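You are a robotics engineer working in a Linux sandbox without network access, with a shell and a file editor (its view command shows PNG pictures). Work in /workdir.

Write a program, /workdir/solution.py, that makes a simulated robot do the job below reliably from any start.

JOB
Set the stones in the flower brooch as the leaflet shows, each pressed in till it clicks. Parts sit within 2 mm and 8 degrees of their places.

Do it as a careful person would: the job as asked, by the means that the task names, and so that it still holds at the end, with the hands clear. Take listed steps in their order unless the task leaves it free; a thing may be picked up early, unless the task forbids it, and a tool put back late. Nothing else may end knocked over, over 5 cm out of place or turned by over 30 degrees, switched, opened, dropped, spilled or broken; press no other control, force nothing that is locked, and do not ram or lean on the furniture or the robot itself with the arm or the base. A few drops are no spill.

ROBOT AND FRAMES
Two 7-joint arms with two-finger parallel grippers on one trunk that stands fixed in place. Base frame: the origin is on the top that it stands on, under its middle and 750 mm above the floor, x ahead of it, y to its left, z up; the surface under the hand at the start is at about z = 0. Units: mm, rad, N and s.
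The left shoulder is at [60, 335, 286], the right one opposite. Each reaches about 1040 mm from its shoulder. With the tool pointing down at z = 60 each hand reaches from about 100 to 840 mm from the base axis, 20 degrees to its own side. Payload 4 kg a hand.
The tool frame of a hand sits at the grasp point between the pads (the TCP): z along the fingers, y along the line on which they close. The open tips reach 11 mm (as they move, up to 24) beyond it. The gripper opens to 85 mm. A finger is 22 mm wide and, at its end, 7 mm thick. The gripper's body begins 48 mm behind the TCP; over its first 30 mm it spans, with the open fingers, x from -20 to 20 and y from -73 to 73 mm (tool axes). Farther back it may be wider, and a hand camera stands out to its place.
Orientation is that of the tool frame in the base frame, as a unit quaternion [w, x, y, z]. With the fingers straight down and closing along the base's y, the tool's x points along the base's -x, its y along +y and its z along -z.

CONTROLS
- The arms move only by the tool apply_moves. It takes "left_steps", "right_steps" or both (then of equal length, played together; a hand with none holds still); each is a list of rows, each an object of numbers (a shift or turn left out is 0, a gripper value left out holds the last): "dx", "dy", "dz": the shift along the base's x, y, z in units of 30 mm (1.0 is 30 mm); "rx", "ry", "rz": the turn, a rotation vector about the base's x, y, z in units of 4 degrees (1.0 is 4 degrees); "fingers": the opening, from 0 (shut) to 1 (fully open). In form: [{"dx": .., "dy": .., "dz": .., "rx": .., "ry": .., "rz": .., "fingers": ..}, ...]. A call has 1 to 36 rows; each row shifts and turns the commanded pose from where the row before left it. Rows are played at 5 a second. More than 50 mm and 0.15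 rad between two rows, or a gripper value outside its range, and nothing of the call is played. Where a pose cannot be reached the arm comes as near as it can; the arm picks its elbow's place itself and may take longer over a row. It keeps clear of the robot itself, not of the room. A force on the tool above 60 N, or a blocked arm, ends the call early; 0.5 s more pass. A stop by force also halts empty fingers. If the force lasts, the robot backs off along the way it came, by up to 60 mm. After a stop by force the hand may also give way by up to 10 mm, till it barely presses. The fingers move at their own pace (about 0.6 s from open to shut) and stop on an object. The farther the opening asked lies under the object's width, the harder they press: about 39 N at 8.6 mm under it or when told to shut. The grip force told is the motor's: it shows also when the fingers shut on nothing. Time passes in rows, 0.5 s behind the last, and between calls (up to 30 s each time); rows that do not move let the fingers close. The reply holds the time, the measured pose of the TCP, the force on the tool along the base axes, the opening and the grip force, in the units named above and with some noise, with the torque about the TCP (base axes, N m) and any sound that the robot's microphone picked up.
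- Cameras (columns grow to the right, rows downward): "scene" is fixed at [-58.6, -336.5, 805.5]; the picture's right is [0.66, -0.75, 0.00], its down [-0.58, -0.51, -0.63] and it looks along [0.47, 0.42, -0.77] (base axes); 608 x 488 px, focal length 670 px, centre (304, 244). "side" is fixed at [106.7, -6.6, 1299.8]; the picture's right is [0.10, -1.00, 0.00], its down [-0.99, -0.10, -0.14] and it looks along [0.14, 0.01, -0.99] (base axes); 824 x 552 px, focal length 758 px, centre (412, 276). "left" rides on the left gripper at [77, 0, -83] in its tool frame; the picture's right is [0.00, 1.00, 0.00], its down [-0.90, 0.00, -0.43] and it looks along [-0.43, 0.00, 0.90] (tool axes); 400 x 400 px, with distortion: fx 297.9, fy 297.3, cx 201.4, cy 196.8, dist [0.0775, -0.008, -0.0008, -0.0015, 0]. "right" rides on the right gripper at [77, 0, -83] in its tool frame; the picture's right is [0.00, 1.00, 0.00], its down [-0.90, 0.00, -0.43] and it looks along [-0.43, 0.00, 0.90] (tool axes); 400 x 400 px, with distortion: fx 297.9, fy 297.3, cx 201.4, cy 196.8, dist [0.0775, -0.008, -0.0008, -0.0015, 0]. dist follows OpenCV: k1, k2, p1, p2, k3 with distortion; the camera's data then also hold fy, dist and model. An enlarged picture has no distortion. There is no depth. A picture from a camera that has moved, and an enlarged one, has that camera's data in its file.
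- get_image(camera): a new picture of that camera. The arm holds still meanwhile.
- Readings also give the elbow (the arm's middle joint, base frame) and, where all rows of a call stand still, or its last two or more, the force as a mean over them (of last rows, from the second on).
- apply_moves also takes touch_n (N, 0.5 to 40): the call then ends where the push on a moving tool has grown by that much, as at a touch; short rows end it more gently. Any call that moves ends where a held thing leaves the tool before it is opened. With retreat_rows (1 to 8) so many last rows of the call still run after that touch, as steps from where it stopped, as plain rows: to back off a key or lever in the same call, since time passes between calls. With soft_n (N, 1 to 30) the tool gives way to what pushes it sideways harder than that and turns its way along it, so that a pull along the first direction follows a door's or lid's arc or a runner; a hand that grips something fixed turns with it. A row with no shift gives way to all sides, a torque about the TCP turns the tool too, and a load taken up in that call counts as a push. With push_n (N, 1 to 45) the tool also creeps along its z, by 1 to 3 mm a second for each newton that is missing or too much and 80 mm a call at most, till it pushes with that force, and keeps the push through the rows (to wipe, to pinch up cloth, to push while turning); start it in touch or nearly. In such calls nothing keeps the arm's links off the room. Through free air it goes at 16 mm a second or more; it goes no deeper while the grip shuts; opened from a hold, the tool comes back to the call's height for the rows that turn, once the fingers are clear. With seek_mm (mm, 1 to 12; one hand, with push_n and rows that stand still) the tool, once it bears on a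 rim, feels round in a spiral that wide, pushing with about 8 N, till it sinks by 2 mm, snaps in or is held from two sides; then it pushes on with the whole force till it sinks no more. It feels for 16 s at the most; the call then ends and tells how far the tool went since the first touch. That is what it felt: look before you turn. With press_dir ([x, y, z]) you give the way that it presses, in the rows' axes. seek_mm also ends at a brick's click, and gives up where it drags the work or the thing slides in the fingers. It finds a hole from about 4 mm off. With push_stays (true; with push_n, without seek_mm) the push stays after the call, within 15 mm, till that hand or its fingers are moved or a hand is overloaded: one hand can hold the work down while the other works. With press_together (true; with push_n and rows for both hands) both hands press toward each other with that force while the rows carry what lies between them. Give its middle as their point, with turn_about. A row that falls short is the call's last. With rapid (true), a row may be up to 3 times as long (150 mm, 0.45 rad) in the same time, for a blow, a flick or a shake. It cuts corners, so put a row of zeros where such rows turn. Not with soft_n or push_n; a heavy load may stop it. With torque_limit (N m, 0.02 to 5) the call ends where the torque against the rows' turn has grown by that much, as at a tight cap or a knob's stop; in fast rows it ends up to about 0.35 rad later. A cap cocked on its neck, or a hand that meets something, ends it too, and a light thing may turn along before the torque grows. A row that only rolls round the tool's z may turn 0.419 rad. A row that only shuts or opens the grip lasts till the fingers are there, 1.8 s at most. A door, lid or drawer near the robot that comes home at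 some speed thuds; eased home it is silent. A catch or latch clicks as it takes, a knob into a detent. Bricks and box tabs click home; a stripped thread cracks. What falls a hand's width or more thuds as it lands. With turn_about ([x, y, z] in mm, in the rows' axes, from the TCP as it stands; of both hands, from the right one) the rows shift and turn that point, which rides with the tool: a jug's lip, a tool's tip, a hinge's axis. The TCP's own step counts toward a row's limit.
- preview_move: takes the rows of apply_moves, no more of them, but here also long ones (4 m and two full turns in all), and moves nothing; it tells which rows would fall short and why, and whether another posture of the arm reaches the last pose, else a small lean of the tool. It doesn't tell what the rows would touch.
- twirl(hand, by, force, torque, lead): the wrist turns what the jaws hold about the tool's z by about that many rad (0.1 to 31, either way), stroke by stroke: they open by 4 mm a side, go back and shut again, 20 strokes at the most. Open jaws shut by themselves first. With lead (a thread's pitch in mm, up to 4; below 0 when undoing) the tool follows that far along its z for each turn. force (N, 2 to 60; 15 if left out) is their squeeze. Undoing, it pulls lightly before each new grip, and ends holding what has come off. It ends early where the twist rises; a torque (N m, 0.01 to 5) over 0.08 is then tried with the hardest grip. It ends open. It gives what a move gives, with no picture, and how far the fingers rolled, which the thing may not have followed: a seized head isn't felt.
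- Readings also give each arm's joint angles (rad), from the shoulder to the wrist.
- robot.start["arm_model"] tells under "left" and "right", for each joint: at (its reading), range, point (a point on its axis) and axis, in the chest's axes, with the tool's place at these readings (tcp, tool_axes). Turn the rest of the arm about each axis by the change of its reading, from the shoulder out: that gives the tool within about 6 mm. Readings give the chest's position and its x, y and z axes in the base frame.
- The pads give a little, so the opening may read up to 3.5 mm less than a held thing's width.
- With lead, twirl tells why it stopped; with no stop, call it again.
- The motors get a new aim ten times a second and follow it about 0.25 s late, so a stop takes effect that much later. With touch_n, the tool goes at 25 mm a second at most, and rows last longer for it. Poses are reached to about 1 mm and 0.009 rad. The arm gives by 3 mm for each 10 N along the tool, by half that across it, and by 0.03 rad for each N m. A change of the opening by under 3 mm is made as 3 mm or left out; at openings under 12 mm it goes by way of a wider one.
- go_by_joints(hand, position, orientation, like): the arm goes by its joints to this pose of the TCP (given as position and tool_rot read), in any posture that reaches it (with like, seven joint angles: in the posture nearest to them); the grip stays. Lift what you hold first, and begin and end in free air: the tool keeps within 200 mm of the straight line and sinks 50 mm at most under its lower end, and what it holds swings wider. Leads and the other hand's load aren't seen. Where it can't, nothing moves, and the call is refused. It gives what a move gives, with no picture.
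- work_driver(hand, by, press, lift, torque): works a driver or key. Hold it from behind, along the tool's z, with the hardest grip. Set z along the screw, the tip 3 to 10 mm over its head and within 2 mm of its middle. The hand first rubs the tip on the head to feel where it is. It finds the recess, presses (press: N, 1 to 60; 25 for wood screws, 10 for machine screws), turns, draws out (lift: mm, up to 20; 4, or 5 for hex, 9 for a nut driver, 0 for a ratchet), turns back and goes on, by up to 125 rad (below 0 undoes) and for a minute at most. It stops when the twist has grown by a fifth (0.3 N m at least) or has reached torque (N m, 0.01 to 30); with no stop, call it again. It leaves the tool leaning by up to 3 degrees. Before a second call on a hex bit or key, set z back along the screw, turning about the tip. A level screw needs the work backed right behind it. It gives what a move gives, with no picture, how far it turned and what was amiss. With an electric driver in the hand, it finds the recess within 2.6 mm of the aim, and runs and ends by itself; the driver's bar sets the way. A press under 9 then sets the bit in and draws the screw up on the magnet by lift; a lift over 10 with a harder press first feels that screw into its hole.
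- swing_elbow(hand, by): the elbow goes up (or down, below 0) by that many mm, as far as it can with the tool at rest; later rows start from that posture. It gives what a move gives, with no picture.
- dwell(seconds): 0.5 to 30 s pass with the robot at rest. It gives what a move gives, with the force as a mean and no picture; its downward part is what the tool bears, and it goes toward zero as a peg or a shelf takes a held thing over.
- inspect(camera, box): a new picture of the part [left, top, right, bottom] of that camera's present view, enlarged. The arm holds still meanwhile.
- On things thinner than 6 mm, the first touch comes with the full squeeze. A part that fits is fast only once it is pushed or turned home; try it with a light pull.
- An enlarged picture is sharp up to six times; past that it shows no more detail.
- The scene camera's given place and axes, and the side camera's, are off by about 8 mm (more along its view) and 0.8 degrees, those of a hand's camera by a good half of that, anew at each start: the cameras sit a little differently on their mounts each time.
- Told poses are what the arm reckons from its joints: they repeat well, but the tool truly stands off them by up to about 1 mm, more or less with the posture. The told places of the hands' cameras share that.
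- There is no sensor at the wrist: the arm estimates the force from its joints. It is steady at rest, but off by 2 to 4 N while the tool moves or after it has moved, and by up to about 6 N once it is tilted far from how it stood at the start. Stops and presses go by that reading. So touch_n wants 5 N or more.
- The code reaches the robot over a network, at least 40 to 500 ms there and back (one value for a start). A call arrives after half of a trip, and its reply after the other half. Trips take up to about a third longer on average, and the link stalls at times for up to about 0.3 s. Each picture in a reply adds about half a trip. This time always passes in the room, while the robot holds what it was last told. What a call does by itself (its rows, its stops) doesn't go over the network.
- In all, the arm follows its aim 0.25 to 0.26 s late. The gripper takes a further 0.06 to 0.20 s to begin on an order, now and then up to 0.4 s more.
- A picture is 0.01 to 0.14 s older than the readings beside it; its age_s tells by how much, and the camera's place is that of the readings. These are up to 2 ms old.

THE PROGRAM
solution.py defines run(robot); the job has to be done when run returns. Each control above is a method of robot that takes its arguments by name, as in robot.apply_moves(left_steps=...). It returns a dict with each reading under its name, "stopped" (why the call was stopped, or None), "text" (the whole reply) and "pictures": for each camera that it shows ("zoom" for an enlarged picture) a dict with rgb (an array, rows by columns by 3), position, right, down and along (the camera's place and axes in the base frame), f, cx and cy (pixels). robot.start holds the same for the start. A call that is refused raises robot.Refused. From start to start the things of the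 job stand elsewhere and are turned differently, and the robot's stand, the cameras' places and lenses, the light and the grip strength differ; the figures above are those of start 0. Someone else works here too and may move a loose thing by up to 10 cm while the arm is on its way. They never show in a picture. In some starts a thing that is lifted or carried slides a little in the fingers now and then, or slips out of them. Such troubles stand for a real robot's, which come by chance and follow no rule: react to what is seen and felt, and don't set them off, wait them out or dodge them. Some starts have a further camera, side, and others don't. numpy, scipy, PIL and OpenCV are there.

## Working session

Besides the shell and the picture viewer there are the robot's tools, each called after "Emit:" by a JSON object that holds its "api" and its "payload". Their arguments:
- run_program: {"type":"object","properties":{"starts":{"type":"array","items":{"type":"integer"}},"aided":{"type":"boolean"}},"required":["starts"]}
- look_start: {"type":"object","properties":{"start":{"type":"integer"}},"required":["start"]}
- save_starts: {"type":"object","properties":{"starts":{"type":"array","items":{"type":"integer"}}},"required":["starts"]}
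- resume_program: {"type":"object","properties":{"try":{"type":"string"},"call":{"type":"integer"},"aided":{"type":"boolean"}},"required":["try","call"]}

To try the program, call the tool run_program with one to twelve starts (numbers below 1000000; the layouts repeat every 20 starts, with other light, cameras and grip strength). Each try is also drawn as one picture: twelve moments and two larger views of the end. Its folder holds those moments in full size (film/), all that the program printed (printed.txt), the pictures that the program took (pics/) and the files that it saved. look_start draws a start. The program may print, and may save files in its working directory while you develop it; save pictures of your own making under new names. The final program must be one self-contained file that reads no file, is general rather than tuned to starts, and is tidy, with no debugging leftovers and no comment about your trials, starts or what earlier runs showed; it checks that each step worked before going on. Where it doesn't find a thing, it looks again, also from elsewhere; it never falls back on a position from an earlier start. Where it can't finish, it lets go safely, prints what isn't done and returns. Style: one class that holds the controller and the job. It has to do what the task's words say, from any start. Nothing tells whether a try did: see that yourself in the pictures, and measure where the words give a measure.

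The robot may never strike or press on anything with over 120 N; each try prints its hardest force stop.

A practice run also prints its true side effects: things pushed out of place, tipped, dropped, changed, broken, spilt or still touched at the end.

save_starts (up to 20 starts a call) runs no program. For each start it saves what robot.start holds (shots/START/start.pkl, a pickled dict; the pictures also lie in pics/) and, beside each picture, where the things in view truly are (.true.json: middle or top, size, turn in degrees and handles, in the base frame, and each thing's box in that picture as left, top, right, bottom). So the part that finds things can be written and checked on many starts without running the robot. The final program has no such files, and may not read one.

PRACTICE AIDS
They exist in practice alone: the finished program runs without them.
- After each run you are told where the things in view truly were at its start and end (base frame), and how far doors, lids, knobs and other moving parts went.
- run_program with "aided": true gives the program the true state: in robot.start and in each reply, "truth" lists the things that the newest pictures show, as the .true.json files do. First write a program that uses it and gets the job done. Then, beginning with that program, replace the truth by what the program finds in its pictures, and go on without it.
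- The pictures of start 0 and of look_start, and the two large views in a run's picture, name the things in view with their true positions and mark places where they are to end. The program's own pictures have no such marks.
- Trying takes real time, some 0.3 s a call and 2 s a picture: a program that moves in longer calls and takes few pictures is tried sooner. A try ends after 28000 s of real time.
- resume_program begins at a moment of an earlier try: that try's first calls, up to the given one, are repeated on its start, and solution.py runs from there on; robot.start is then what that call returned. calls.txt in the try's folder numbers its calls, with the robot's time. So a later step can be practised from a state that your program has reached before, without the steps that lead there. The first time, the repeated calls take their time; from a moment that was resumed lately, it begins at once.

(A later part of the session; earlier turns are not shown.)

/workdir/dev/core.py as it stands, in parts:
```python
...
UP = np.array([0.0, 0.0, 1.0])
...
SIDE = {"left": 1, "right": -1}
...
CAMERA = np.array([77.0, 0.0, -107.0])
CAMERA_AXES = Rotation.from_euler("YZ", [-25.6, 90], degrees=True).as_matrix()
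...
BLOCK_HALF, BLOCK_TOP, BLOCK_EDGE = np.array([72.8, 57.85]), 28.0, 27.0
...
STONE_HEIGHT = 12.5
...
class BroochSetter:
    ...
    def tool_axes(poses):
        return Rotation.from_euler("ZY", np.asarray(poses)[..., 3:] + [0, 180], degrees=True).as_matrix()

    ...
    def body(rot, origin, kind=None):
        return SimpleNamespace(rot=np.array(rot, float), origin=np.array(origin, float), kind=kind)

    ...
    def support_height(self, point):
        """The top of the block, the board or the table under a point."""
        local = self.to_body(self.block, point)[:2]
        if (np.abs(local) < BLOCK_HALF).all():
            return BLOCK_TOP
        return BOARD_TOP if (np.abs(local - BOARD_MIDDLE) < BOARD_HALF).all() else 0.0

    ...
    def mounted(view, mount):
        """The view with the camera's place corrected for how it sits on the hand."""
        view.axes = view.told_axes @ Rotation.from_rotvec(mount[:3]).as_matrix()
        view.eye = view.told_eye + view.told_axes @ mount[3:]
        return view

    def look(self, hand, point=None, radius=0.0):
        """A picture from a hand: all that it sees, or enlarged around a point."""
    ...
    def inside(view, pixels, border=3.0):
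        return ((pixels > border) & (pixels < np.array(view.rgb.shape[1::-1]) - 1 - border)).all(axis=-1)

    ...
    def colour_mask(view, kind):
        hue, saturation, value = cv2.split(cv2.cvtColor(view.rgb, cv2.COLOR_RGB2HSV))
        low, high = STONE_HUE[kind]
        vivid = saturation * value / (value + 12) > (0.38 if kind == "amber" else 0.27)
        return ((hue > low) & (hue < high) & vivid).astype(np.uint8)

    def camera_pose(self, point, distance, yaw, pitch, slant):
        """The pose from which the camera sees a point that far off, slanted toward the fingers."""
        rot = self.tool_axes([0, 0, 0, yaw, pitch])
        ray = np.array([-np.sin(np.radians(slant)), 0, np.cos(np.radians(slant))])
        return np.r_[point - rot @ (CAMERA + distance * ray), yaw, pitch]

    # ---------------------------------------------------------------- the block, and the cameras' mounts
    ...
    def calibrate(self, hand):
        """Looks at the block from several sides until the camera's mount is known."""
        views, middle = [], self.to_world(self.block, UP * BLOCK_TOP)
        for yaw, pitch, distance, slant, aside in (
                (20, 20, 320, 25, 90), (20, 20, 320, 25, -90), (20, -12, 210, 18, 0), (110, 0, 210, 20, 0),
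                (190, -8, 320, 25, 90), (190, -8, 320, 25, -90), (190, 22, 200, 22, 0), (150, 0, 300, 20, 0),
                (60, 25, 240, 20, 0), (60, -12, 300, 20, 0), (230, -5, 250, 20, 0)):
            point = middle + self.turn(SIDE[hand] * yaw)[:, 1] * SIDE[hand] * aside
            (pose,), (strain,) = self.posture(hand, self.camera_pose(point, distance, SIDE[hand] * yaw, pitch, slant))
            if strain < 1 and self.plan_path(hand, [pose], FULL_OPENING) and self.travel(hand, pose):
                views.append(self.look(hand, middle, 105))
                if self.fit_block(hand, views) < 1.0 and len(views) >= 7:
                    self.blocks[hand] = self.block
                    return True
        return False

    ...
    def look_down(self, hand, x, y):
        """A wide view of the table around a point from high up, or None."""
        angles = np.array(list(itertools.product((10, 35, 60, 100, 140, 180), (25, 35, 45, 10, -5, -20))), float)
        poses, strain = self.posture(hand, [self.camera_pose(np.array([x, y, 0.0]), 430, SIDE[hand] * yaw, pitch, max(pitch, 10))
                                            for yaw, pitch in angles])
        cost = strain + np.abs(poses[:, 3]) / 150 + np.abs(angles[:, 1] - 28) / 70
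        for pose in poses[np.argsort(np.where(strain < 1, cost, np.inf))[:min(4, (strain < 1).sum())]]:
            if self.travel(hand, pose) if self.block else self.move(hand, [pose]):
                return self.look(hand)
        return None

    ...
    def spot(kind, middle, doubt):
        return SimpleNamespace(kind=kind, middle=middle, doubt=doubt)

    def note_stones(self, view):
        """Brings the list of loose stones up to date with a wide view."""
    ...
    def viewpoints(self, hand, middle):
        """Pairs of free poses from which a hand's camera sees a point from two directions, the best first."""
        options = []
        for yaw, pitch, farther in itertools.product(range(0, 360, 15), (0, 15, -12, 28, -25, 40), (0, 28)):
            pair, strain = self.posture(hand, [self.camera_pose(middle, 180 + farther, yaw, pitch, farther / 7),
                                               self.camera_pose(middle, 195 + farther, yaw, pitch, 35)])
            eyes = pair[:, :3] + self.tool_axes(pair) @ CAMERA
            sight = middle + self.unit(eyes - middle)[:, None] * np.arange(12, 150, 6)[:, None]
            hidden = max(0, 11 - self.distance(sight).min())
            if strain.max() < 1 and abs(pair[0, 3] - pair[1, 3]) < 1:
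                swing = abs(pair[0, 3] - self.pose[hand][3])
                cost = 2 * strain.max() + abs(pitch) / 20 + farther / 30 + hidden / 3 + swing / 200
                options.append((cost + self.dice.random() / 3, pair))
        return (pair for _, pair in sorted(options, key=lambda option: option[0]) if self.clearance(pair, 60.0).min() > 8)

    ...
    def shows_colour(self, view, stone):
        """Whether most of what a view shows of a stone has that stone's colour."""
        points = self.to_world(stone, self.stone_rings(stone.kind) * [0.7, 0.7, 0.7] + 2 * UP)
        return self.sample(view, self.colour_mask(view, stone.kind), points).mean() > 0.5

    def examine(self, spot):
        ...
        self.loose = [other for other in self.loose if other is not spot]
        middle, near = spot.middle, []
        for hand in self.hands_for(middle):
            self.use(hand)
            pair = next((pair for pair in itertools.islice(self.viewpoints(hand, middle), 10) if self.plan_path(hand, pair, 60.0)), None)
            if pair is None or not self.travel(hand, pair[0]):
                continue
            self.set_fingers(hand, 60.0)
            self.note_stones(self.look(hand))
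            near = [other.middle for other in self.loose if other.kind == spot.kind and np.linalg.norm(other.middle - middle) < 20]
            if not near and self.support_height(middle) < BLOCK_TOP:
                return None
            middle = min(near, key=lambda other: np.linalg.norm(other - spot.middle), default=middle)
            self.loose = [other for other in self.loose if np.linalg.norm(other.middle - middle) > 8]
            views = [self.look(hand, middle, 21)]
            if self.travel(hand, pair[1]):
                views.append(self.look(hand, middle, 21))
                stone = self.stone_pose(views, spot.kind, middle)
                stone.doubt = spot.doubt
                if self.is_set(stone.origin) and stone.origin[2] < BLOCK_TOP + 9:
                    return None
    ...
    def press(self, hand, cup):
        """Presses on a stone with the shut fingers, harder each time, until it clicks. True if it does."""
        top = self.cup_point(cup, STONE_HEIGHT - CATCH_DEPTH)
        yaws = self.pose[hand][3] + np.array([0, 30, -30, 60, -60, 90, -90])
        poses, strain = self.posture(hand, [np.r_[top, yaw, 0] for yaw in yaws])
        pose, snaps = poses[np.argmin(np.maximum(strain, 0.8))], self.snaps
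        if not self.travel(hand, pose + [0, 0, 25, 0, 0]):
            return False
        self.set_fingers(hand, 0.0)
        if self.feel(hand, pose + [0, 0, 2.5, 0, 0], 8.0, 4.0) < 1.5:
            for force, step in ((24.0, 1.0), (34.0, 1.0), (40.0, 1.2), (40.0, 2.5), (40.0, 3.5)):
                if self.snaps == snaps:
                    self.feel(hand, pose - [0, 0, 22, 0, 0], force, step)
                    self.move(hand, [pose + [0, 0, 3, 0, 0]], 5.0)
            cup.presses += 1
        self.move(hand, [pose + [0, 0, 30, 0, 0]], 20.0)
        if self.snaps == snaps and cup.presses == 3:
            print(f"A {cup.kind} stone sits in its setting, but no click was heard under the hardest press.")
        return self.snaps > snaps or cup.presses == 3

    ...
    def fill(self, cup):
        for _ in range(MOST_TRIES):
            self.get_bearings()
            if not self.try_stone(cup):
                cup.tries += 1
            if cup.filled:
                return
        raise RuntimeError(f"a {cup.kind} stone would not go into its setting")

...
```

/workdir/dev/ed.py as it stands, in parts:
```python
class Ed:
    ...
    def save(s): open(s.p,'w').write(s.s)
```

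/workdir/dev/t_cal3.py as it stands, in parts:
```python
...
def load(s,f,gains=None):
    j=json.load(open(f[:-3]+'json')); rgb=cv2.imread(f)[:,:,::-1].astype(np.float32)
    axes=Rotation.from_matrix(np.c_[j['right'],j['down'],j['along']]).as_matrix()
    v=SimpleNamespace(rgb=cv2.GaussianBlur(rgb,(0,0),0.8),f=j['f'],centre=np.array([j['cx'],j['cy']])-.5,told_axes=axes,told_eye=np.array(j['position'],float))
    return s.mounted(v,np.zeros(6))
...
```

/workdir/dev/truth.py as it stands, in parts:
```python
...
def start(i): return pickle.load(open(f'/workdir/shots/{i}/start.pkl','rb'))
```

```bash
cd /workdir/dev; python - <<'E'
import glob
from PIL import Image
tiles=[]
for s in (201,202,206,208):
    f=Image.open(sorted(glob.glob(f'../runs/019_start{s}/film/*.png'))[-1]).convert('RGB')
    print(f.size)
    tiles.append(f.resize((f.width*700//f.height,700),Image.LANCZOS))
w=max(t.width for t in tiles)
im=Image.new('RGB',(2*w,1400))
for i,t in enumerate(tiles): im.paste(t,(w*(i%2),700*(i//2)))
im.save('v2.png')
E
```

```text
(640, 400)
(640, 400)
(640, 400)
(640, 400)
```

View /workdir/dev/v2.png

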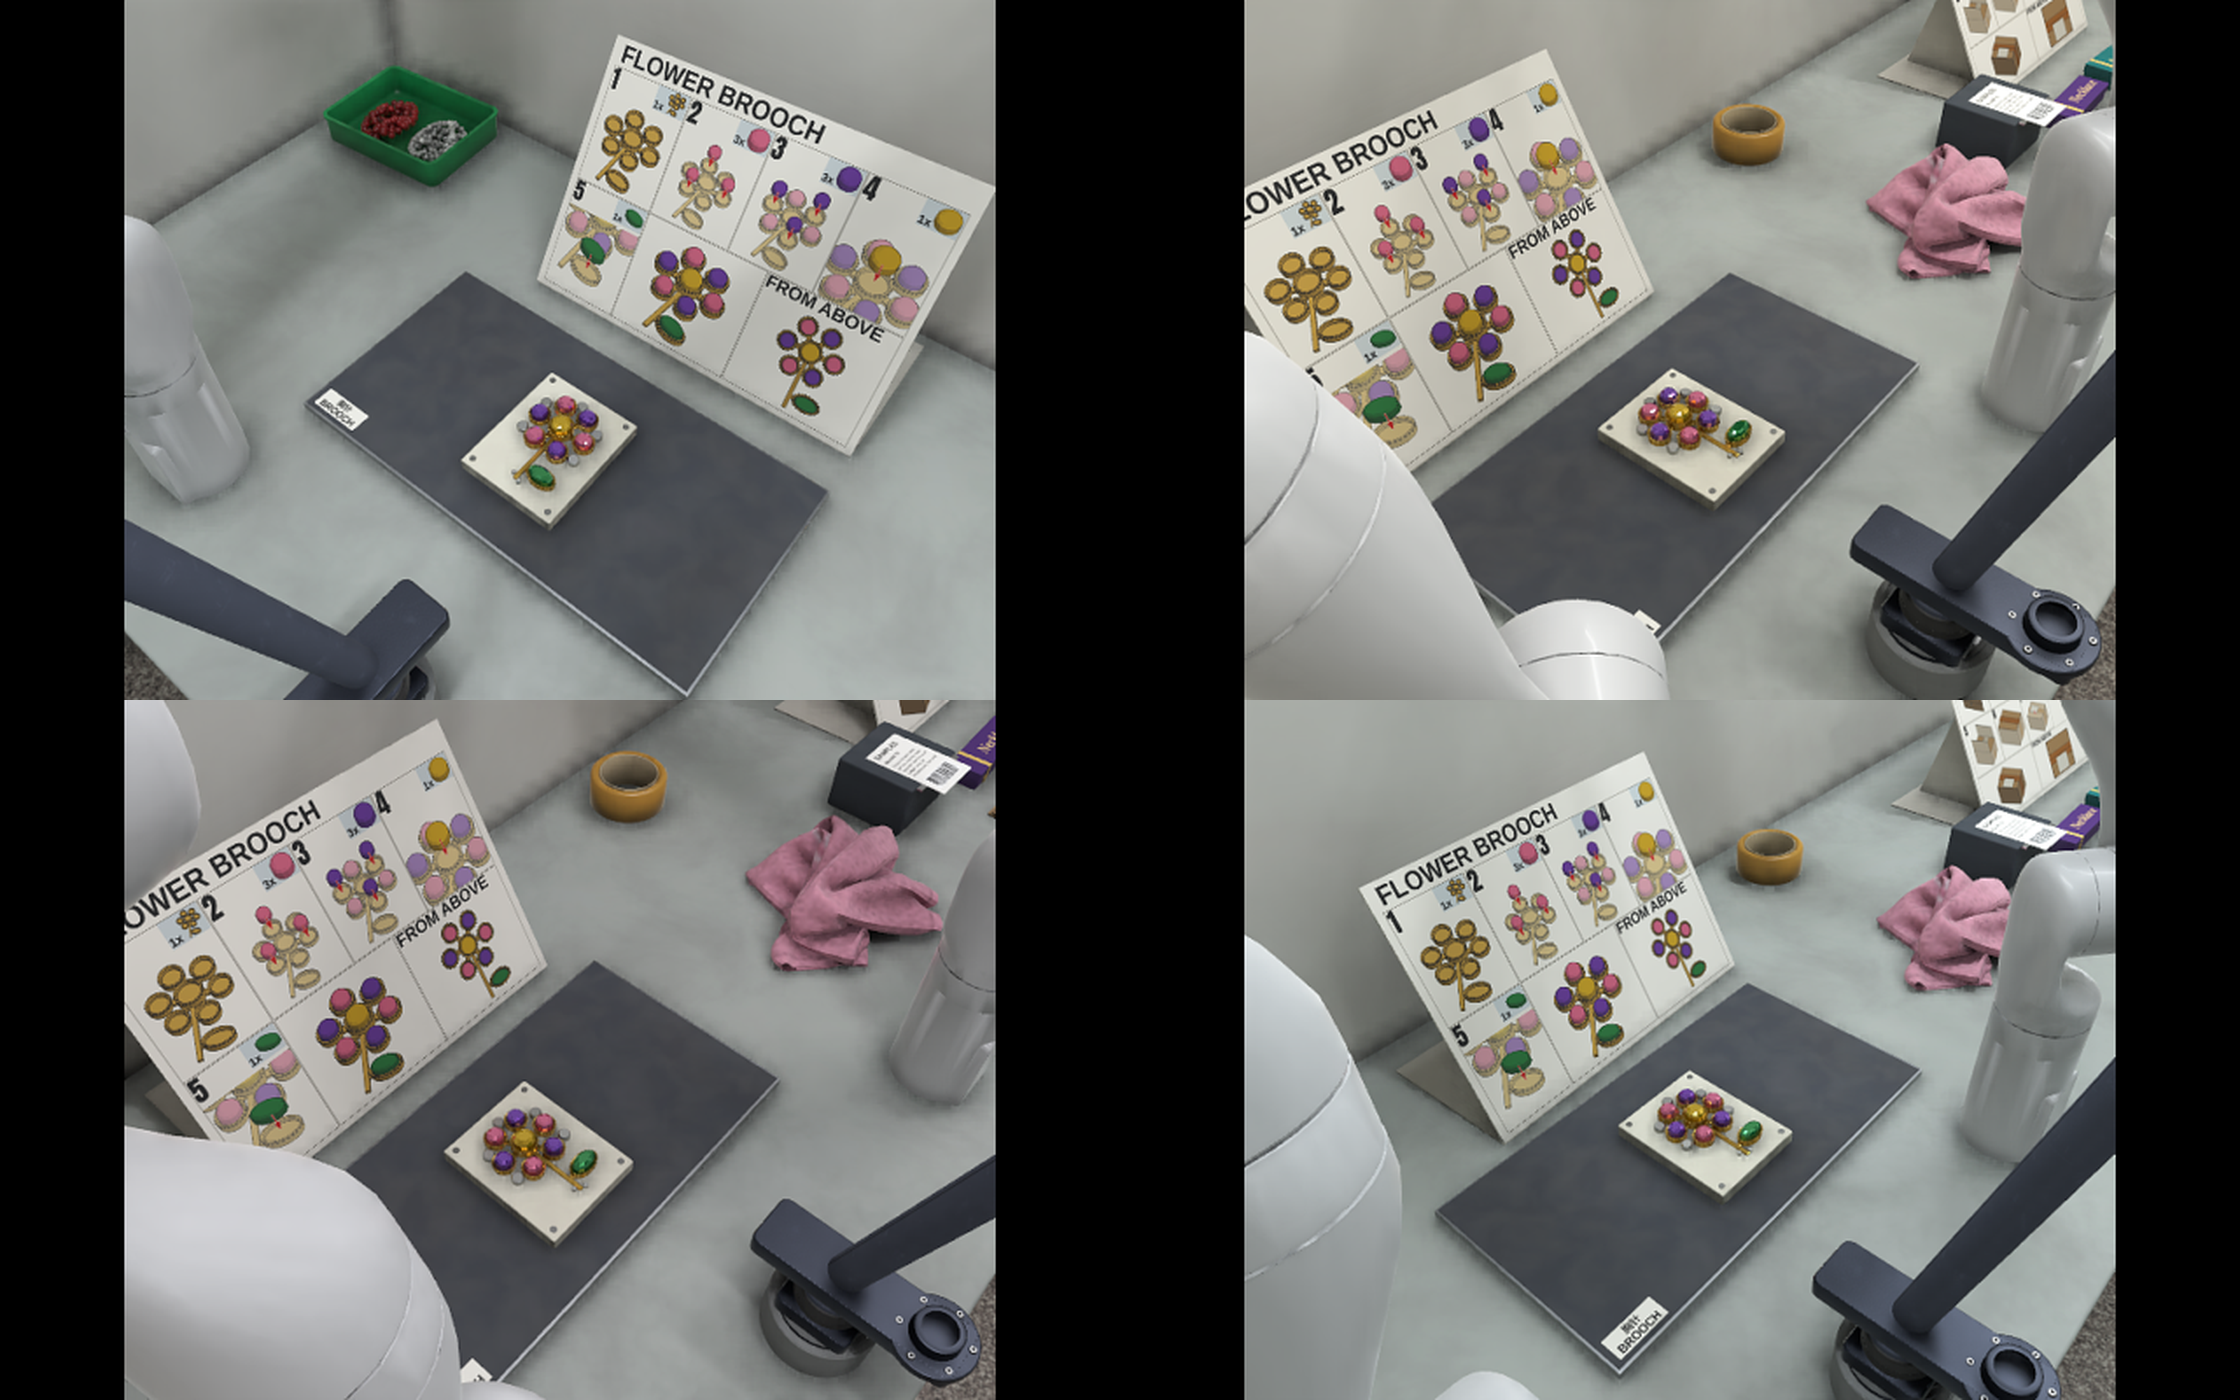

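```bash
cd /workdir/runs/020_start212; sed -n 235,330p calls.txt | awk '{printf "%s:%s:%s ", $1,$2,substr($4,1,5)}'; echo; tail -5 calls.txt; ls pics | grep png | sort -n | tail -110 | tr '\n' ' '; cat ../../dev/mk.sh; cat ../../dev/harness.py
```

```text
235:327.2:apply 236:328.9:apply 237:331.5:apply 238:332.9:apply 239:334.5:apply 240:334.6:inspe 241:336.0:apply 242:337.3:apply 243:339.1:apply 244:342.4:apply 245:343.3:apply 246:347.9:apply 247:348.8:apply 248:350.0:apply 249:350.2:previ 250:351.9:apply 251:353.3:apply 252:353.3:inspe 253:354.9:apply 254:357.5:apply 255:357.6:inspe 256:360.1:apply 257:360.2:inspe 258:360.5:previ 259:363.4:apply 260:364.8:apply 261:364.8:inspe 262:366.6:apply 263:369.2:apply 264:369.2:inspe 265:371.8:apply 266:371.9:inspe 267:372.2:previ 268:375.1:apply 269:376.7:apply 270:376.7:inspe 271:378.3:apply 272:380.9:apply 273:380.9:inspe 274:383.5:apply 275:383.6:inspe 276:383.9:previ 277:386.9:apply 278:388.2:apply 279:388.2:inspe 280:389.9:apply 281:392.6:apply 282:392.7:inspe 283:395.3:apply 284:395.3:inspe 285:395.6:previ 286:398.6:apply 287:400.1:apply 288:400.2:inspe 289:401.6:apply 290:404.4:apply 291:404.4:inspe 292:407.0:apply 293:407.1:inspe 294:407.4:previ 295:410.3:apply 296:411.9:apply 297:411.9:inspe 298:413.7:apply 299:416.3:apply 300:416.3:inspe 301:418.9:apply 302:419.0:inspe 303:419.3:previ 304:422.2:apply 305:423.8:apply 306:423.9:inspe 307:425.4:apply 308:428.0:apply 309:428.1:inspe 310:430.7:apply 311:430.7:inspe 312:431.2:previ 313:434.1:apply 314:435.5:apply 315:435.5:inspe 316:437.1:apply 317:439.7:apply 318:439.7:inspe 319:442.4:apply 320:442.4:inspe 321:442.7:previ 322:445.7:apply 323:447.1:apply 324:447.1:inspe 325:448.7:apply 326:451.3:apply 327:451.3:inspe 328:453.9:apply 329:454.0:inspe 330:454.4:previ 
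421 573.4 s apply_moves
422 574.9 s apply_moves
423 575.0 s inspect
424 575.1 s preview_move
425 578.6 s apply_moves
046_zoom.png 050_zoom.png 053_zoom.png 056_zoom.png 060_zoom.png 063_zoom.png 067_zoom.png 070_zoom.png 074_zoom.png 076_zoom.png 083_zoom.png 085_zoom.png 087_zoom.png 092_zoom.png 098_zoom.png 099_zoom.png 107_zoom.png 121_zoom.png 122_zoom.png 125_zoom.png 129_zoom.png 135_zoom.png 136_zoom.png 143_zoom.png 157_zoom.png 158_zoom.png 161_zoom.png 165_zoom.png 171_zoom.png 172_zoom.png 179_zoom.png 190_zoom.png 191_zoom.png 193_zoom.png 197_zoom.png 203_zoom.png 204_zoom.png 211_zoom.png 222_zoom.png 223_zoom.png 225_zoom.png 229_zoom.png 235_zoom.png 236_zoom.png 242_zoom.png 256_zoom.png 257_zoom.png 259_zoom.png 263_zoom.png 269_zoom.png 270_zoom.png 276_zoom.png 289_zoom.png 292_zoom.png 294_zoom.png 299_zoom.png 302_zoom.png 304_zoom.png 308_zoom.png 312_zoom.png 314_zoom.png 318_zoom.png 321_zoom.png 323_zoom.png 327_zoom.png 331_zoom.png 333_zoom.png 337_zoom.png 340_zoom.png 342_zoom.png 347_zoom.png 350_zoom.png 352_zoom.png 356_zoom.png 359_zoom.png 361_zoom.png 366_zoom.png 369_zoom.png 371_zoom.png 375_zoom.png 378_zoom.png 380_zoom.png 385_zoom.png 388_zoom.png 390_zoom.png 394_zoom.png 397_zoom.png 399_zoom.png 403_zoom.png 407_zoom.png 409_zoom.png 413_zoom.png 416_zoom.png 418_zoom.png 422_zoom.png 425_zoom.png 427_zoom.png 432_zoom.png 435_zoom.png 437_zoom.png 441_zoom.png 444_zoom.png 446_zoom.png 451_zoom.png 454_zoom.png 456_zoom.png 460_zoom.png 463_zoom.png 465_zoom.png 469_zoom.png #!/bin/bash
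# mk.sh [python dict of drops]: builds the dev program
cd /workdir && cat dev/core.py dev/harness.py > solution.py && echo "DROPS.update(${1:-{\}})" >> solution.py && python3 -c "import ast;ast.parse(open('solution.py').read())" && tail -1 solution.py

# ======================= development harness (never part of the final program)
import pickle, time, traceback
class Tap:
    def __init__(s, robot): s._r=robot; s.start=robot.start; s.Refused=robot.Refused; s.truth=robot.start.get('truth',[]); s.n=0; s.fmax=0
    def __getattr__(s, name):
        f=getattr(s._r,name)
        def call(**k):
            o=f(**k); s.n+=1
            if o.get('truth') and name in('inspect','get_image'): s.truth=o['truth']
            if name=='go_by_joints': log(s,'GO BY JOINTS',k['hand'])
            if name=='preview_move':
                if 'every row' not in o['text']: log(s,'    preview:',o['text'][:150].replace('\n',' '))
            else:
                extra=[l for l in o['text'].split('\n') if l.startswith('heard') or 'reach' in l or not (l.startswith(('left','right','chest','clock','stopped','taken')) or 'times; it has' in l or 'of its own' in l)]
                if o.get('stopped') and 'as was asked' not in o['stopped']: extra.append(o['stopped'])
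                if extra: log(s,'    ',name,[e[:200] for e in extra])
            return o
        return call
LOG=open('log.txt','w')
def log(tap,*a):
    print(f'[{tap.n}]',*a,file=LOG,flush=True)
def nearest_truth(tap,p):
    ts=[t for t in tap.truth if 'stone' in t['name']]
    if not ts: return None
    t=min(ts,key=lambda t:np.linalg.norm(np.array(t['centre'])-p)); return [t.get(k) for k in ('centre','yaw','tilt')]
def slim(v):
    return dict(rgb=np.clip(v.rgb*1.0,0,400).astype(np.float16),f=v.f,centre=v.centre,axes=v.axes,eye=v.eye,told_axes=v.told_axes,told_eye=v.told_eye)
def describe(s,st):
    if st is None: return 'None'
    m=s.stone_middle(st); low=s.to_world(st,s.stone_rings(st.kind).reshape(-1,3))[:,2].min()
    return f'{st.kind} mid {m.round(1)} tilt {s.tilt(st.rot):.0f} yaw {s.heading(st.rot[:,0]):.0f} low {low:.1f} merit {st.merit:.0f}/{st.crown:.2f} | truth {nearest_truth(s.robot,m)}'
def dump(s,tag,**k):
    pickle.dump(dict(k,block=s.block,frame=s.frame,filled=[c.filled for c in s.cups],hand=s.hand,pose=s.pose[s.hand],opening=s.opening[s.hand]),open(f'd{s.robot.n:04d}_{tag}.pkl','wb'))
DEPTH={}
def wrap(name,after):
    if not hasattr(BroochSetter,name): return
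    f=getattr(BroochSetter,name)
    def g(s,*a,**k):
        t=time.process_time(); DEPTH[name]=DEPTH.get(name,0)+1
        try: o=f(s,*a,**k)
        finally: DEPTH[name]-=1
        after(s,o,time.process_time()-t,*a,**k); return o
    setattr(BroochSetter,name,g)
L=lambda s,*a: log(s.robot,*a)
def _pose(s,o,t,views,kind,near,*a):
    L(s,'pose',describe(s,o),f'{t:.1f}s'); dump(s,'pose',views=[slim(v) for v in views],kind=kind,near=near,truth=nearest_truth(s.robot,near),out=o)
wrap('stone_pose',_pose)
def _shift(s,o,t,view,st,span): s._st=st
wrap('shifted_onto_edges',_shift)
def _track(s,o,t,views,st,*a,**k):
    if DEPTH.get('stone_pose') or DEPTH.get('seen_in'): return
    st=s._st; kind=st.kind
    tag='pre' if DEPTH.get('pick') else 'grip' if DEPTH.get('check_grip') else 'cup'
    if tag=='cup' and o.merit<12: return
    L(s,'  ',tag,'shift',(s.stone_middle(o)-s.stone_middle(st)).round(2),describe(s,o)); dump(s,tag,views=[slim(v) for v in views],kind=kind,start=st,out=o,truth=nearest_truth(s.robot,o.origin))
wrap('track_stone',_track)
def _solve(s,o,t,hand,views,*a):
    if len(views)>=7 or o>0.8:
        L(s,'mount',hand,len(views),round(o,2),np.degrees(s.mount[hand][:3]).round(2),s.mount[hand][3:].round(1),s.block.origin.round(2),round(s.heading(s.block.rot[:,0]),2))
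        if o>0.8: dump(s,'cal',views=[slim(v) for v in views],mount=s.mount[hand])
wrap('fit_block',_solve)
wrap('measure_leaflet',lambda s,o,t,v: (L(s,'leaflet',round(s.leaflet.foot,1),round(s.heading(s.leaflet.way),1)),dump(s,'leaflet',views=[slim(v)])))
wrap('spot_block',lambda s,o,t,v: o is None and L(s,'SPOT_BLOCK FAILED'))
def _move(s,o,t,hand,w,*a,**k):
    if not o and 'touch_n' not in k: L(s,'MOVE FAILED',hand,np.round(w[-1],1),'at',s.pose[hand].round(1),s.reply[hand+'_joint angles'])
wrap('move',_move)
wrap('feel',lambda s,o,t,hand,g,f,st: L(s,'     feel',f,'left',round(o,1),'off',(s.measured(hand)[0]-g[:3]).round(2),'z',s.measured(hand)[0][2].round(1),s.reply[hand+'_force']))
wrap('travel',lambda s,o,t,hand,g,*a,**k: o or L(s,'TRAVEL FAILED',hand,np.round(g,1),'from',s.pose[hand].round(1)))
wrap('survey',lambda s,o,t,*a,**k: L(s,'survey',a,' '.join(f'{x.kind}{x.middle[:2].round().astype(int)}' for x in s.loose)))
def _frame(s,o,t,view,*a):
    L(s,'   frame',o,(s.to_body(s.block,s.frame.origin)-NEST).round(2),Rotation.from_matrix(s.block.rot.T@s.frame.rot).as_rotvec(degrees=True).round(2),round(getattr(s.frame,'support',0))); dump(s,'frame',views=[slim(view)],ok=o)
wrap('measure_frame',_frame)
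wrap('examine',lambda s,o,t,spot: o or L(s,'EXAMINE FAILED',spot.kind,spot.middle.round(),spot.doubt))
wrap('plan_grasp',lambda s,o,t,st,cup: L(s,'  plan',o and (o.hand,o.pose.round(1).tolist(),round(float(o.opening),1),'SET' if o.put is None else 'PUT',(o.place if o.put is None else o.put).round(1).tolist(),round(float(getattr(o,'cost',0)),1)),f'{t:.1f}s'))
wrap('pick',lambda s,o,t,g,st: L(s,'  pick',g.held.origin.round(2) if o else 'FAILED',s.reply[g.hand+'_grip_width'],s.reply[g.hand+'_gripper_force']))
wrap('check_grip',lambda s,o,t,g: o or L(s,'  GRIP CHECK FAILED'))
wrap('insert',lambda s,o,t,g,c: o or L(s,'  INSERT FAILED',s.reply[g.hand+'_grip_width']))
wrap('seen_in',lambda s,o,t,v,c: (L(s,'   cup',(o.origin-s.cup_point(c,-CATCH_DEPTH)).round(1),describe(s,o),'' if s.rests_in(o,c) else 'NOT SEEN IN SETTING'),dump(s,'cup',views=[slim(v)],kind=c.kind,out=o,start=o,truth=nearest_truth(s.robot,o.origin))))
wrap('press',lambda s,o,t,*a: o or L(s,'  PRESS FAILED'))
wrap('try_stone',lambda s,o,t,c: L(s,'== try',[x is c for x in s.cups].index(True),c.kind,o,'filled' if c.filled else '',f"t={s.reply['clock']:.0f}"))
wrap('search_block',lambda s,o,t,*k: L(s,'SEARCH BLOCK',describe(s,o)))
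def _lk(s,o,t,hand,point=None,radius=0):
    if radius==95: dump(s,'block',views=[slim(o)],truth=[t for t in s.robot.truth if 'stone' in t['name']])
wrap('look',_lk)
JOINTS=open('joints.txt','w')
wrap('move',lambda s,o,t,hand,*a,**k: print(s.robot.n,hand,s.pose[hand].round(),s.reply[hand+'_joint angles'],round(float(s.posture(hand,s.pose[hand])[1][0]),2),'WOUND' if s.is_wound_up(hand) else '',file=JOINTS,flush=True))
DROPS={}
_insert=BroochSetter.insert
def insert(s,g,c):
    k=[x is c for x in s.cups].index(True)
    if DROPS.get(k,0)>0:
        DROPS[k]-=1; rng=np.random.default_rng(s.robot.n)
        p=np.r_[s.cup_point(c)[:2]+rng.normal(0,9,2),58,g.place[3:]]
        if s.travel(g.hand,p,g.points):
            s.move(g.hand,[p]); s.set_fingers(g.hand,g.width+8); s.opening[g.hand]+=0; L(s,'DROPPED',c.kind,p.round()); return False
    return _insert(s,g,c)
BroochSetter.insert=insert
def run(robot):
    np.set_printoptions(suppress=True,legacy='1.25')
    s=BroochSetter(Tap(robot)); s.run()
    print('filled',sum(c.filled for c in s.cups),'tries',[c.tries for c in s.cups])
```

```bash
cd /workdir/dev; python - <<'E'
from PIL import Image,ImageDraw
ns=[289,292,294,299,302,304,308,312,314,318,321,323]
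im=Image.new('RGB',(400*3,400*4))
for i,n in enumerate(ns):
    t=Image.open(f'../runs/020_start212/pics/{n}_zoom.png').convert('RGB').resize((400,400))
    ImageDraw.Draw(t).text((4,4),str(n),fill=(255,255,0))
    im.paste(t,(400*(i%3),400*(i//3)))
im.save('v.png')
E
cat ../runs/020_start212/pics/292_zoom.json
```

```text
{"position": [410.7, -138.0, 430.0], "right": [0.5737, 0.819, 0.0017], "down": [0.8189, -0.5737, 0.0121], "along": [0.0109, -0.0055, -0.9999], "f": 306.6, "cx": 200.7, "cy": 196.6, "age_s": 0.039}
```

View /workdir/dev/v.png

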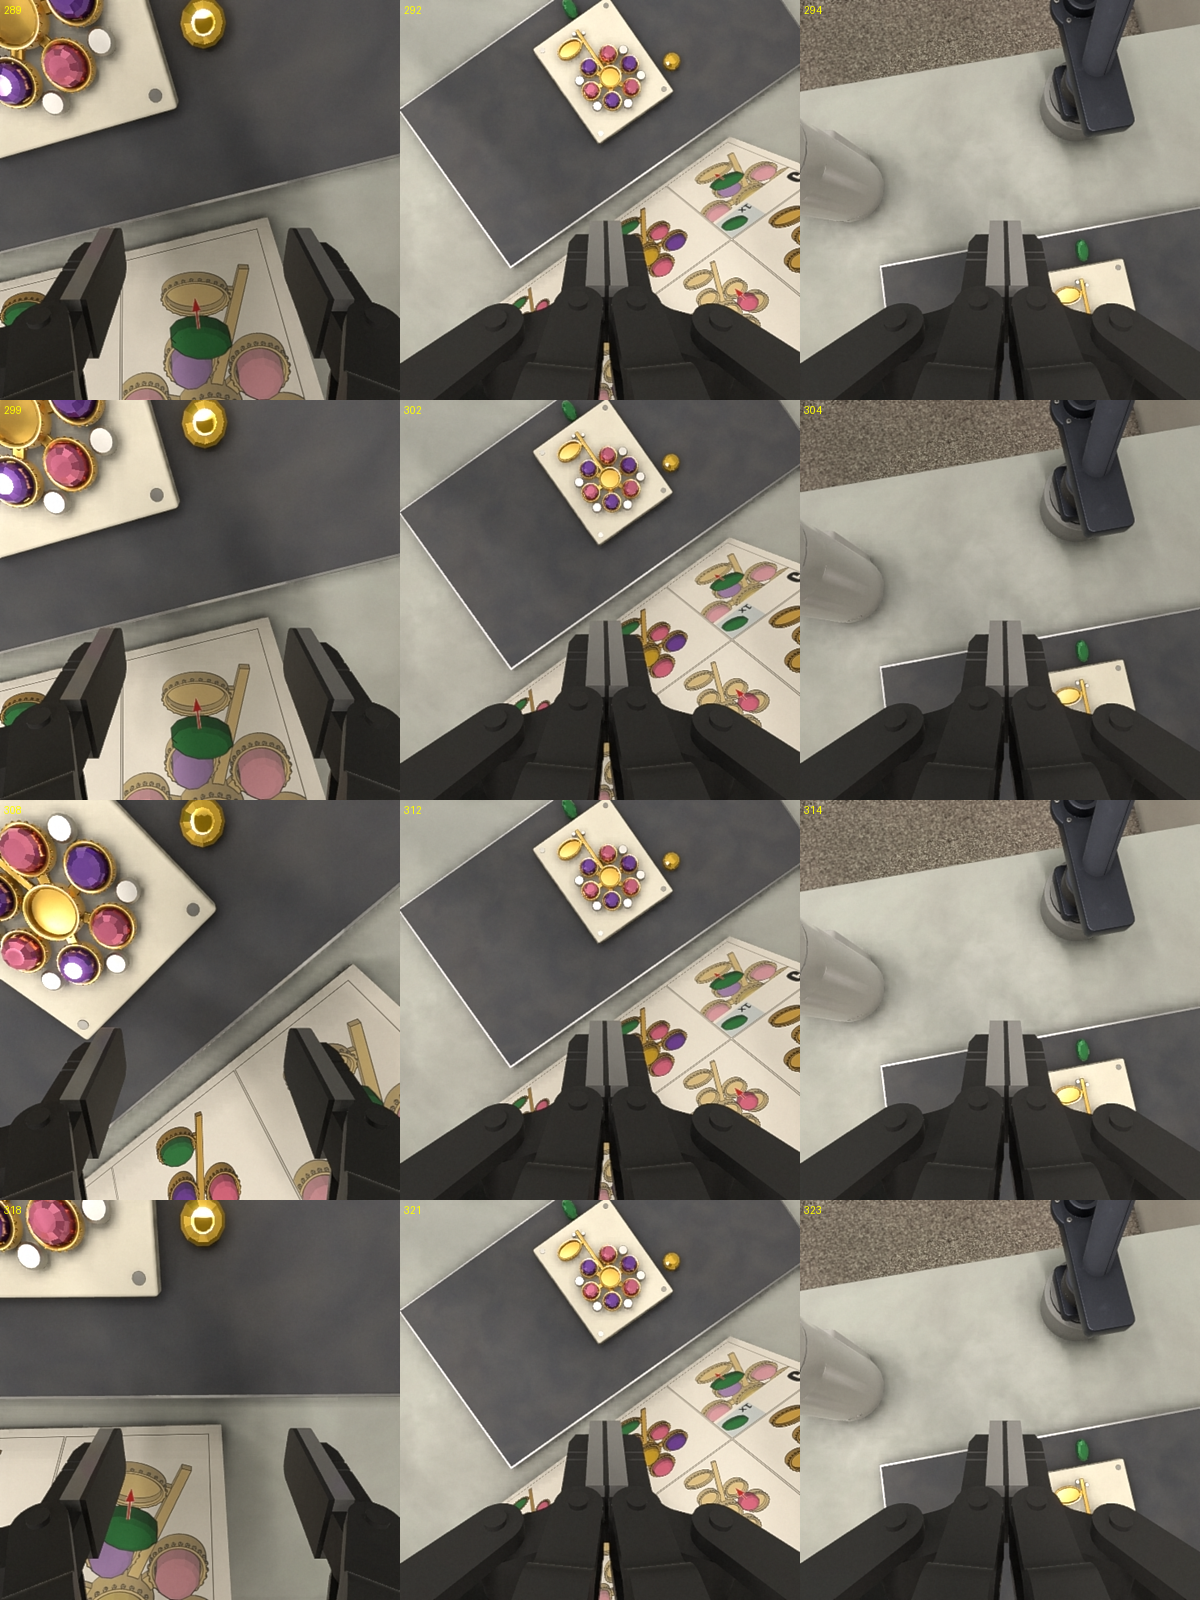

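```bash
cd /workdir/dev; python - <<'E'
import json,numpy as np,cv2
from PIL import Image
from types import SimpleNamespace as S
import core
B=core.BroochSetter
for n in (289,299,308,318,327,337):
    rgb=np.array(Image.open(f'../runs/020_start212/pics/{n}_zoom.png').convert('RGB')).astype(np.float32)
    j=json.load(open(f'../runs/020_start212/pics/{n}_zoom.json'))
    lit=np.array(Image.open(f'../runs/020_start212/pics/292_zoom.png').convert('RGB')).astype(np.float32)
    lit=lit[(lit.min(2)>40)&(lit.max(2)<240)]; g=1/np.median(lit/lit.mean(1,keepdims=True),axis=0)
    v=S(rgb=cv2.GaussianBlur(rgb*g,(0,0),.8))
    m=cv2.morphologyEx(B.colour_mask(v,'amber'),cv2.MORPH_CLOSE,np.ones((3,3),np.uint8))
    for c in cv2.findContours(m,cv2.RETR_EXTERNAL,cv2.CHAIN_APPROX_NONE)[0]:
        p,r=cv2.minEnclosingCircle(c)
        if abs(p[0]-203)<15 and p[1]<50 and r>8: print(n,np.round(p,1),round(r,1),'inside',B.inside(v,np.array(p),r),j['f'],j['cy'])
import glob
for d in sorted(glob.glob('../runs/0[12][09]_start2*')):
    fs=[json.load(open(p)) for p in glob.glob(d+'/pics/*_zoom.json')]
    print(d[-3:],sorted({(f['f'],f['cy']) for f in fs if f['f']<330}))
E
```

```text
289 [202.5  22.4] 26.2 inside False 306.6 196.6
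299 [204.   22.1] 26.2 inside False 306.6 196.6
308 [202.   21.5] 25.7 inside False 306.6 196.6
318 [202.   20.8] 26.2 inside False 306.6 196.6
327 [205.5  21.8] 26.2 inside False 306.6 196.6
337 [203.5  21.4] 25.8 inside False 306.6 196.6
200 [(306.6, 196.6)]
201 [(306.6, 196.6)]
202 [(306.6, 196.6)]
203 [(306.6, 196.6)]
204 [(306.6, 196.6)]
205 [(306.6, 196.6)]
206 [(306.6, 196.6)]
207 [(306.6, 196.6)]
208 [(306.6, 196.6)]
209 [(306.6, 196.6)]
210 [(306.6, 196.6)]
211 [(306.6, 196.6)]
212 [(306.6, 196.6)]
213 [(306.6, 196.6)]
214 [(306.6, 196.6)]
215 [(306.6, 196.6)]
216 [(306.6, 196.6)]
217 [(306.6, 196.6)]
218 [(306.6, 196.6)]
219 [(306.6, 196.6)]
```

```bash
cd /workdir/dev; python - <<'E'
import json,numpy as np,glob
np.set_printoptions(suppress=True,precision=2)
for n in (289,299,308,318,327,337):
    j=json.load(open(f'../runs/020_start212/pics/{n}_zoom.json'))
    A=np.c_[j['right'],j['down'],j['along']]; r=(np.array([329,31,18.])-j['position'])@A
    print(n,j['position'],j['along'],'tilt',np.degrees(np.arccos(-j['along'][2])).round(1),'px',r[:2]/r[2]*j['f']+[j['cx'],j['cy']],np.linalg.norm(r))
import pickle
from scipy.spatial.transform import Rotation as R
for p in sorted(glob.glob('../shots/*/start.pkl'),key=lambda p:int(p.split('/')[2])):
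    s=pickle.load(open(p,'rb')); out=[]
    for h in ('left','right'):
        w,x,y,z=s[h+'_tool_rot']; rot=R.from_quat([x,y,z,w]).as_matrix(); c=s['pictures'][h]
        out.append(((np.array(c['position'])-s[h+'_position'])@rot).round(1).tolist()); out.append((np.array(c['along'])@rot).round(3).tolist()); out.append((c['f'],c['cx'],c['cy'],c['rgb'].shape[0]))
    print(p.split('/')[2],out)
E
```

```text
289 [330.7, 30.2, 198.1] [0.4185, -0.1146, -0.901] tilt 25.7 px [201.17  45.08] 180.10808349759708
299 [331.2, 28.8, 198.6] [0.4148, -0.1101, -0.9032] tilt 25.4 px [202.42  45.21] 180.63444204650895
308 [330.6, 29.2, 199.1] [0.3087, -0.3047, -0.901] tilt 25.7 px [199.1   43.97] 181.10934530680876
318 [330.8, 30.2, 198.5] [0.4359, 0.0004, -0.9] tilt 25.8 px [201.   44.3] 180.51268703165158
327 [331.1, 28.7, 198.6] [0.4322, 0.0014, -0.9017] tilt 25.6 px [204.02  45.22] 180.61509772868627
337 [330.7, 29.2, 198.6] [0.4188, -0.111, -0.9012] tilt 25.7 px [201.91  44.78] 180.60223297204382
0 [[76.2, -0.1, -83.3], [-0.431, 0.001, 0.902], (297.9, 201.4, 196.8, 400), [77.6, 0.0, -83.1], [-0.43, 0.002, 0.903], (297.9, 201.4, 196.8, 400)]
1 [[76.2, -0.2, -83.6], [-0.43, 0.0, 0.903], (297.9, 201.4, 196.8, 400), [77.7, -0.5, -83.0], [-0.431, -0.0, 0.902], (297.9, 201.4, 196.8, 400)]
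2 [[77.4, -0.9, -83.4], [-0.429, -0.001, 0.903], (297.9, 201.4, 196.8, 400), [77.3, 1.3, -83.3], [-0.43, -0.001, 0.903], (297.9, 201.4, 196.8, 400)]
3 [[77.2, -1.0, -83.1], [-0.43, -0.0, 0.903], (297.9, 201.4, 196.8, 400), [77.5, 0.7, -83.2], [-0.431, 0.001, 0.902], (297.9, 201.4, 196.8, 400)]
4 [[76.7, 0.8, -83.4], [-0.432, -0.001, 0.902], (297.9, 201.4, 196.8, 400), [76.5, -0.7, -82.5], [-0.432, -0.001, 0.902], (297.9, 201.4, 196.8, 400)]
5 [[76.7, 0.8, -83.3], [-0.429, 0.003, 0.904], (297.9, 201.4, 196.8, 400), [76.3, -1.0, -83.0], [-0.43, 0.001, 0.903], (297.9, 201.4, 196.8, 400)]
6 [[77.4, 0.8, -83.1], [-0.43, -0.0, 0.903], (297.9, 201.4, 196.8, 400), [75.6, -0.2, -83.1], [-0.43, 0.001, 0.903], (297.9, 201.4, 196.8, 400)]
7 [[77.7, -0.1, -83.3], [-0.429, -0.0, 0.903], (297.9, 201.4, 196.8, 400), [76.3, 0.7, -83.4], [-0.428, 0.0, 0.904], (297.9, 201.4, 196.8, 400)]
8 [[76.2, 0.4, -83.1], [-0.432, 0.001, 0.902], (297.9, 201.4, 196.8, 400), [77.2, -0.9, -83.3], [-0.432, 0.003, 0.902], (297.9, 201.4, 196.8, 400)]
9 [[76.7, -0.9, -83.3], [-0.43, -0.003, 0.903], (297.9, 201.4, 196.8, 400), [77.3, 1.0, -83.1], [-0.43, -0.003, 0.903], (297.9, 201.4, 196.8, 400)]
10 [[75.8, -0.3, -83.4], [-0.429, 0.001, 0.904], (297.9, 201.4, 196.8, 400), [78.0, -0.6, -83.1], [-0.429, -0.0, 0.904], (297.9, 201.4, 196.8, 400)]
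11 [[77.1, -1.1, -83.5], [-0.429, -0.001, 0.903], (297.9, 201.4, 196.8, 400), [77.8, 0.8, -83.0], [-0.43, -0.002, 0.903], (297.9, 201.4, 196.8, 400)]
12 [[77.2, -0.4, -83.2], [-0.43, -0.0, 0.903], (297.9, 201.4, 196.8, 400), [76.9, 0.9, -82.9], [-0.43, 0.0, 0.903], (297.9, 201.4, 196.8, 400)]
13 [[76.7, -1.1, -83.2], [-0.43, -0.001, 0.903], (297.9, 201.4, 196.8, 400), [77.8, 0.3, -82.8], [-0.43, -0.0, 0.903], (297.9, 201.4, 196.8, 400)]
14 [[76.7, 0.9, -83.3], [-0.43, -0.002, 0.903], (297.9, 201.4, 196.8, 400), [76.0, -0.5, -83.3], [-0.43, -0.003, 0.903], (297.9, 201.4, 196.8, 400)]
15 [[76.5, 0.4, -83.3], [-0.432, 0.001, 0.902], (297.9, 201.4, 196.8, 400), [77.1, -0.9, -83.1], [-0.432, 0.001, 0.902], (297.9, 201.4, 196.8, 400)]
16 [[76.7, -0.7, -83.5], [-0.43, 0.001, 0.903], (297.9, 201.4, 196.8, 400), [77.5, 0.7, -82.9], [-0.431, 0.002, 0.902], (297.9, 201.4, 196.8, 400)]
17 [[77.1, 1.1, -83.5], [-0.429, 0.002, 0.903], (297.9, 201.4, 196.8, 400), [75.7, -0.4, -83.0], [-0.43, 0.003, 0.903], (297.9, 201.4, 196.8, 400)]
18 [[76.0, 0.0, -83.3], [-0.43, 0.002, 0.903], (297.9, 201.4, 196.8, 400), [77.7, -0.8, -82.9], [-0.429, 0.0, 0.903], (297.9, 201.4, 196.8, 400)]
19 [[77.7, 0.5, -83.3], [-0.43, -0.0, 0.903], (297.9, 201.4, 196.8, 400), [75.7, 0.7, -83.0], [-0.431, 0.001, 0.902], (297.9, 201.4, 196.8, 400)]
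```

```bash
cd /workdir/dev; python - <<'E'
s=open('core.py').read()
def rep(a,b,n=1):
    global s
    assert s.count(a)==n,(a,s.count(a))
    s=s.replace(a,b)
rep('''    def camera_pose(self, point, distance, yaw, pitch, slant):
        """The pose from which the camera sees a point that far off, slanted toward the fingers."""
        rot = self.tool_axes([0, 0, 0, yaw, pitch])
        ray = np.array([-np.sin(np.radians(slant)), 0, np.cos(np.radians(slant))])
        return np.r_[point - rot @ (CAMERA + distance * ray), yaw, pitch]
''','''    def camera_pose(self, hand, point, distance, yaw, pitch, slant):
        """The pose from which a hand's camera sees a point that far off, slanted toward the fingers."""
        camera = self.mounted(SimpleNamespace(told_axes=CAMERA_AXES, told_eye=CAMERA), self.mount[hand] * (hand in self.blocks))
        ray = camera.axes @ CAMERA_AXES.T @ [-np.sin(np.radians(slant)), 0, np.cos(np.radians(slant))]
        return np.r_[point - self.tool_axes([0, 0, 0, yaw, pitch]) @ (camera.eye + distance * ray), yaw, pitch]
''')
rep("self.camera_pose(point, distance, SIDE[hand] * yaw, pitch, slant)","self.camera_pose(hand, point, distance, SIDE[hand] * yaw, pitch, slant)")
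rep("self.camera_pose(np.array([x, y, 0.0]), 430,","self.camera_pose(hand, np.array([x, y, 0.0]), 430,")
rep("self.camera_pose(middle, ","self.camera_pose(hand, middle, ",2)
rep('''            self.note_stones(self.look(hand))
            near = [other.middle for other in self.loose if other.kind == spot.kind and np.linalg.norm(other.middle - middle) < 20]
            if not near and self.support_height(middle) < BLOCK_TOP:
                return None
''','''            wide = self.look(hand)
            self.note_stones(wide)
            near = [other.middle for other in self.loose if other.kind == spot.kind and np.linalg.norm(other.middle - middle) < 20]
            coloured = self.shows_colour(wide, self.body(np.eye(3), middle - UP * STONE_HEIGHT / 2, spot.kind))
            if not near and not coloured and self.support_height(middle) < BLOCK_TOP:
                return None
''')
rep('f"a {cup.kind} stone would not go into its setting"','f"the next {cup.kind} stone could not be set"')
rep('f"A {cup.kind} stone sits','f"One {cup.kind} stone sits')
open('core.py','w').write(s)
E
./mk.sh; cat lg.sh
```

```text
DROPS.update({})
#!/bin/bash
for d in "$@"; do echo "#### $d"; grep -E "FAILED|NOT SEEN|== try|mount|preview|GO BY|left the|DROPPED|SEARCH|reach|${X:-zzzz}" /workdir/runs/$d/log.txt | grep -vE "${Y:-zzzz}" | cut -c1-${W:-200}; done
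```

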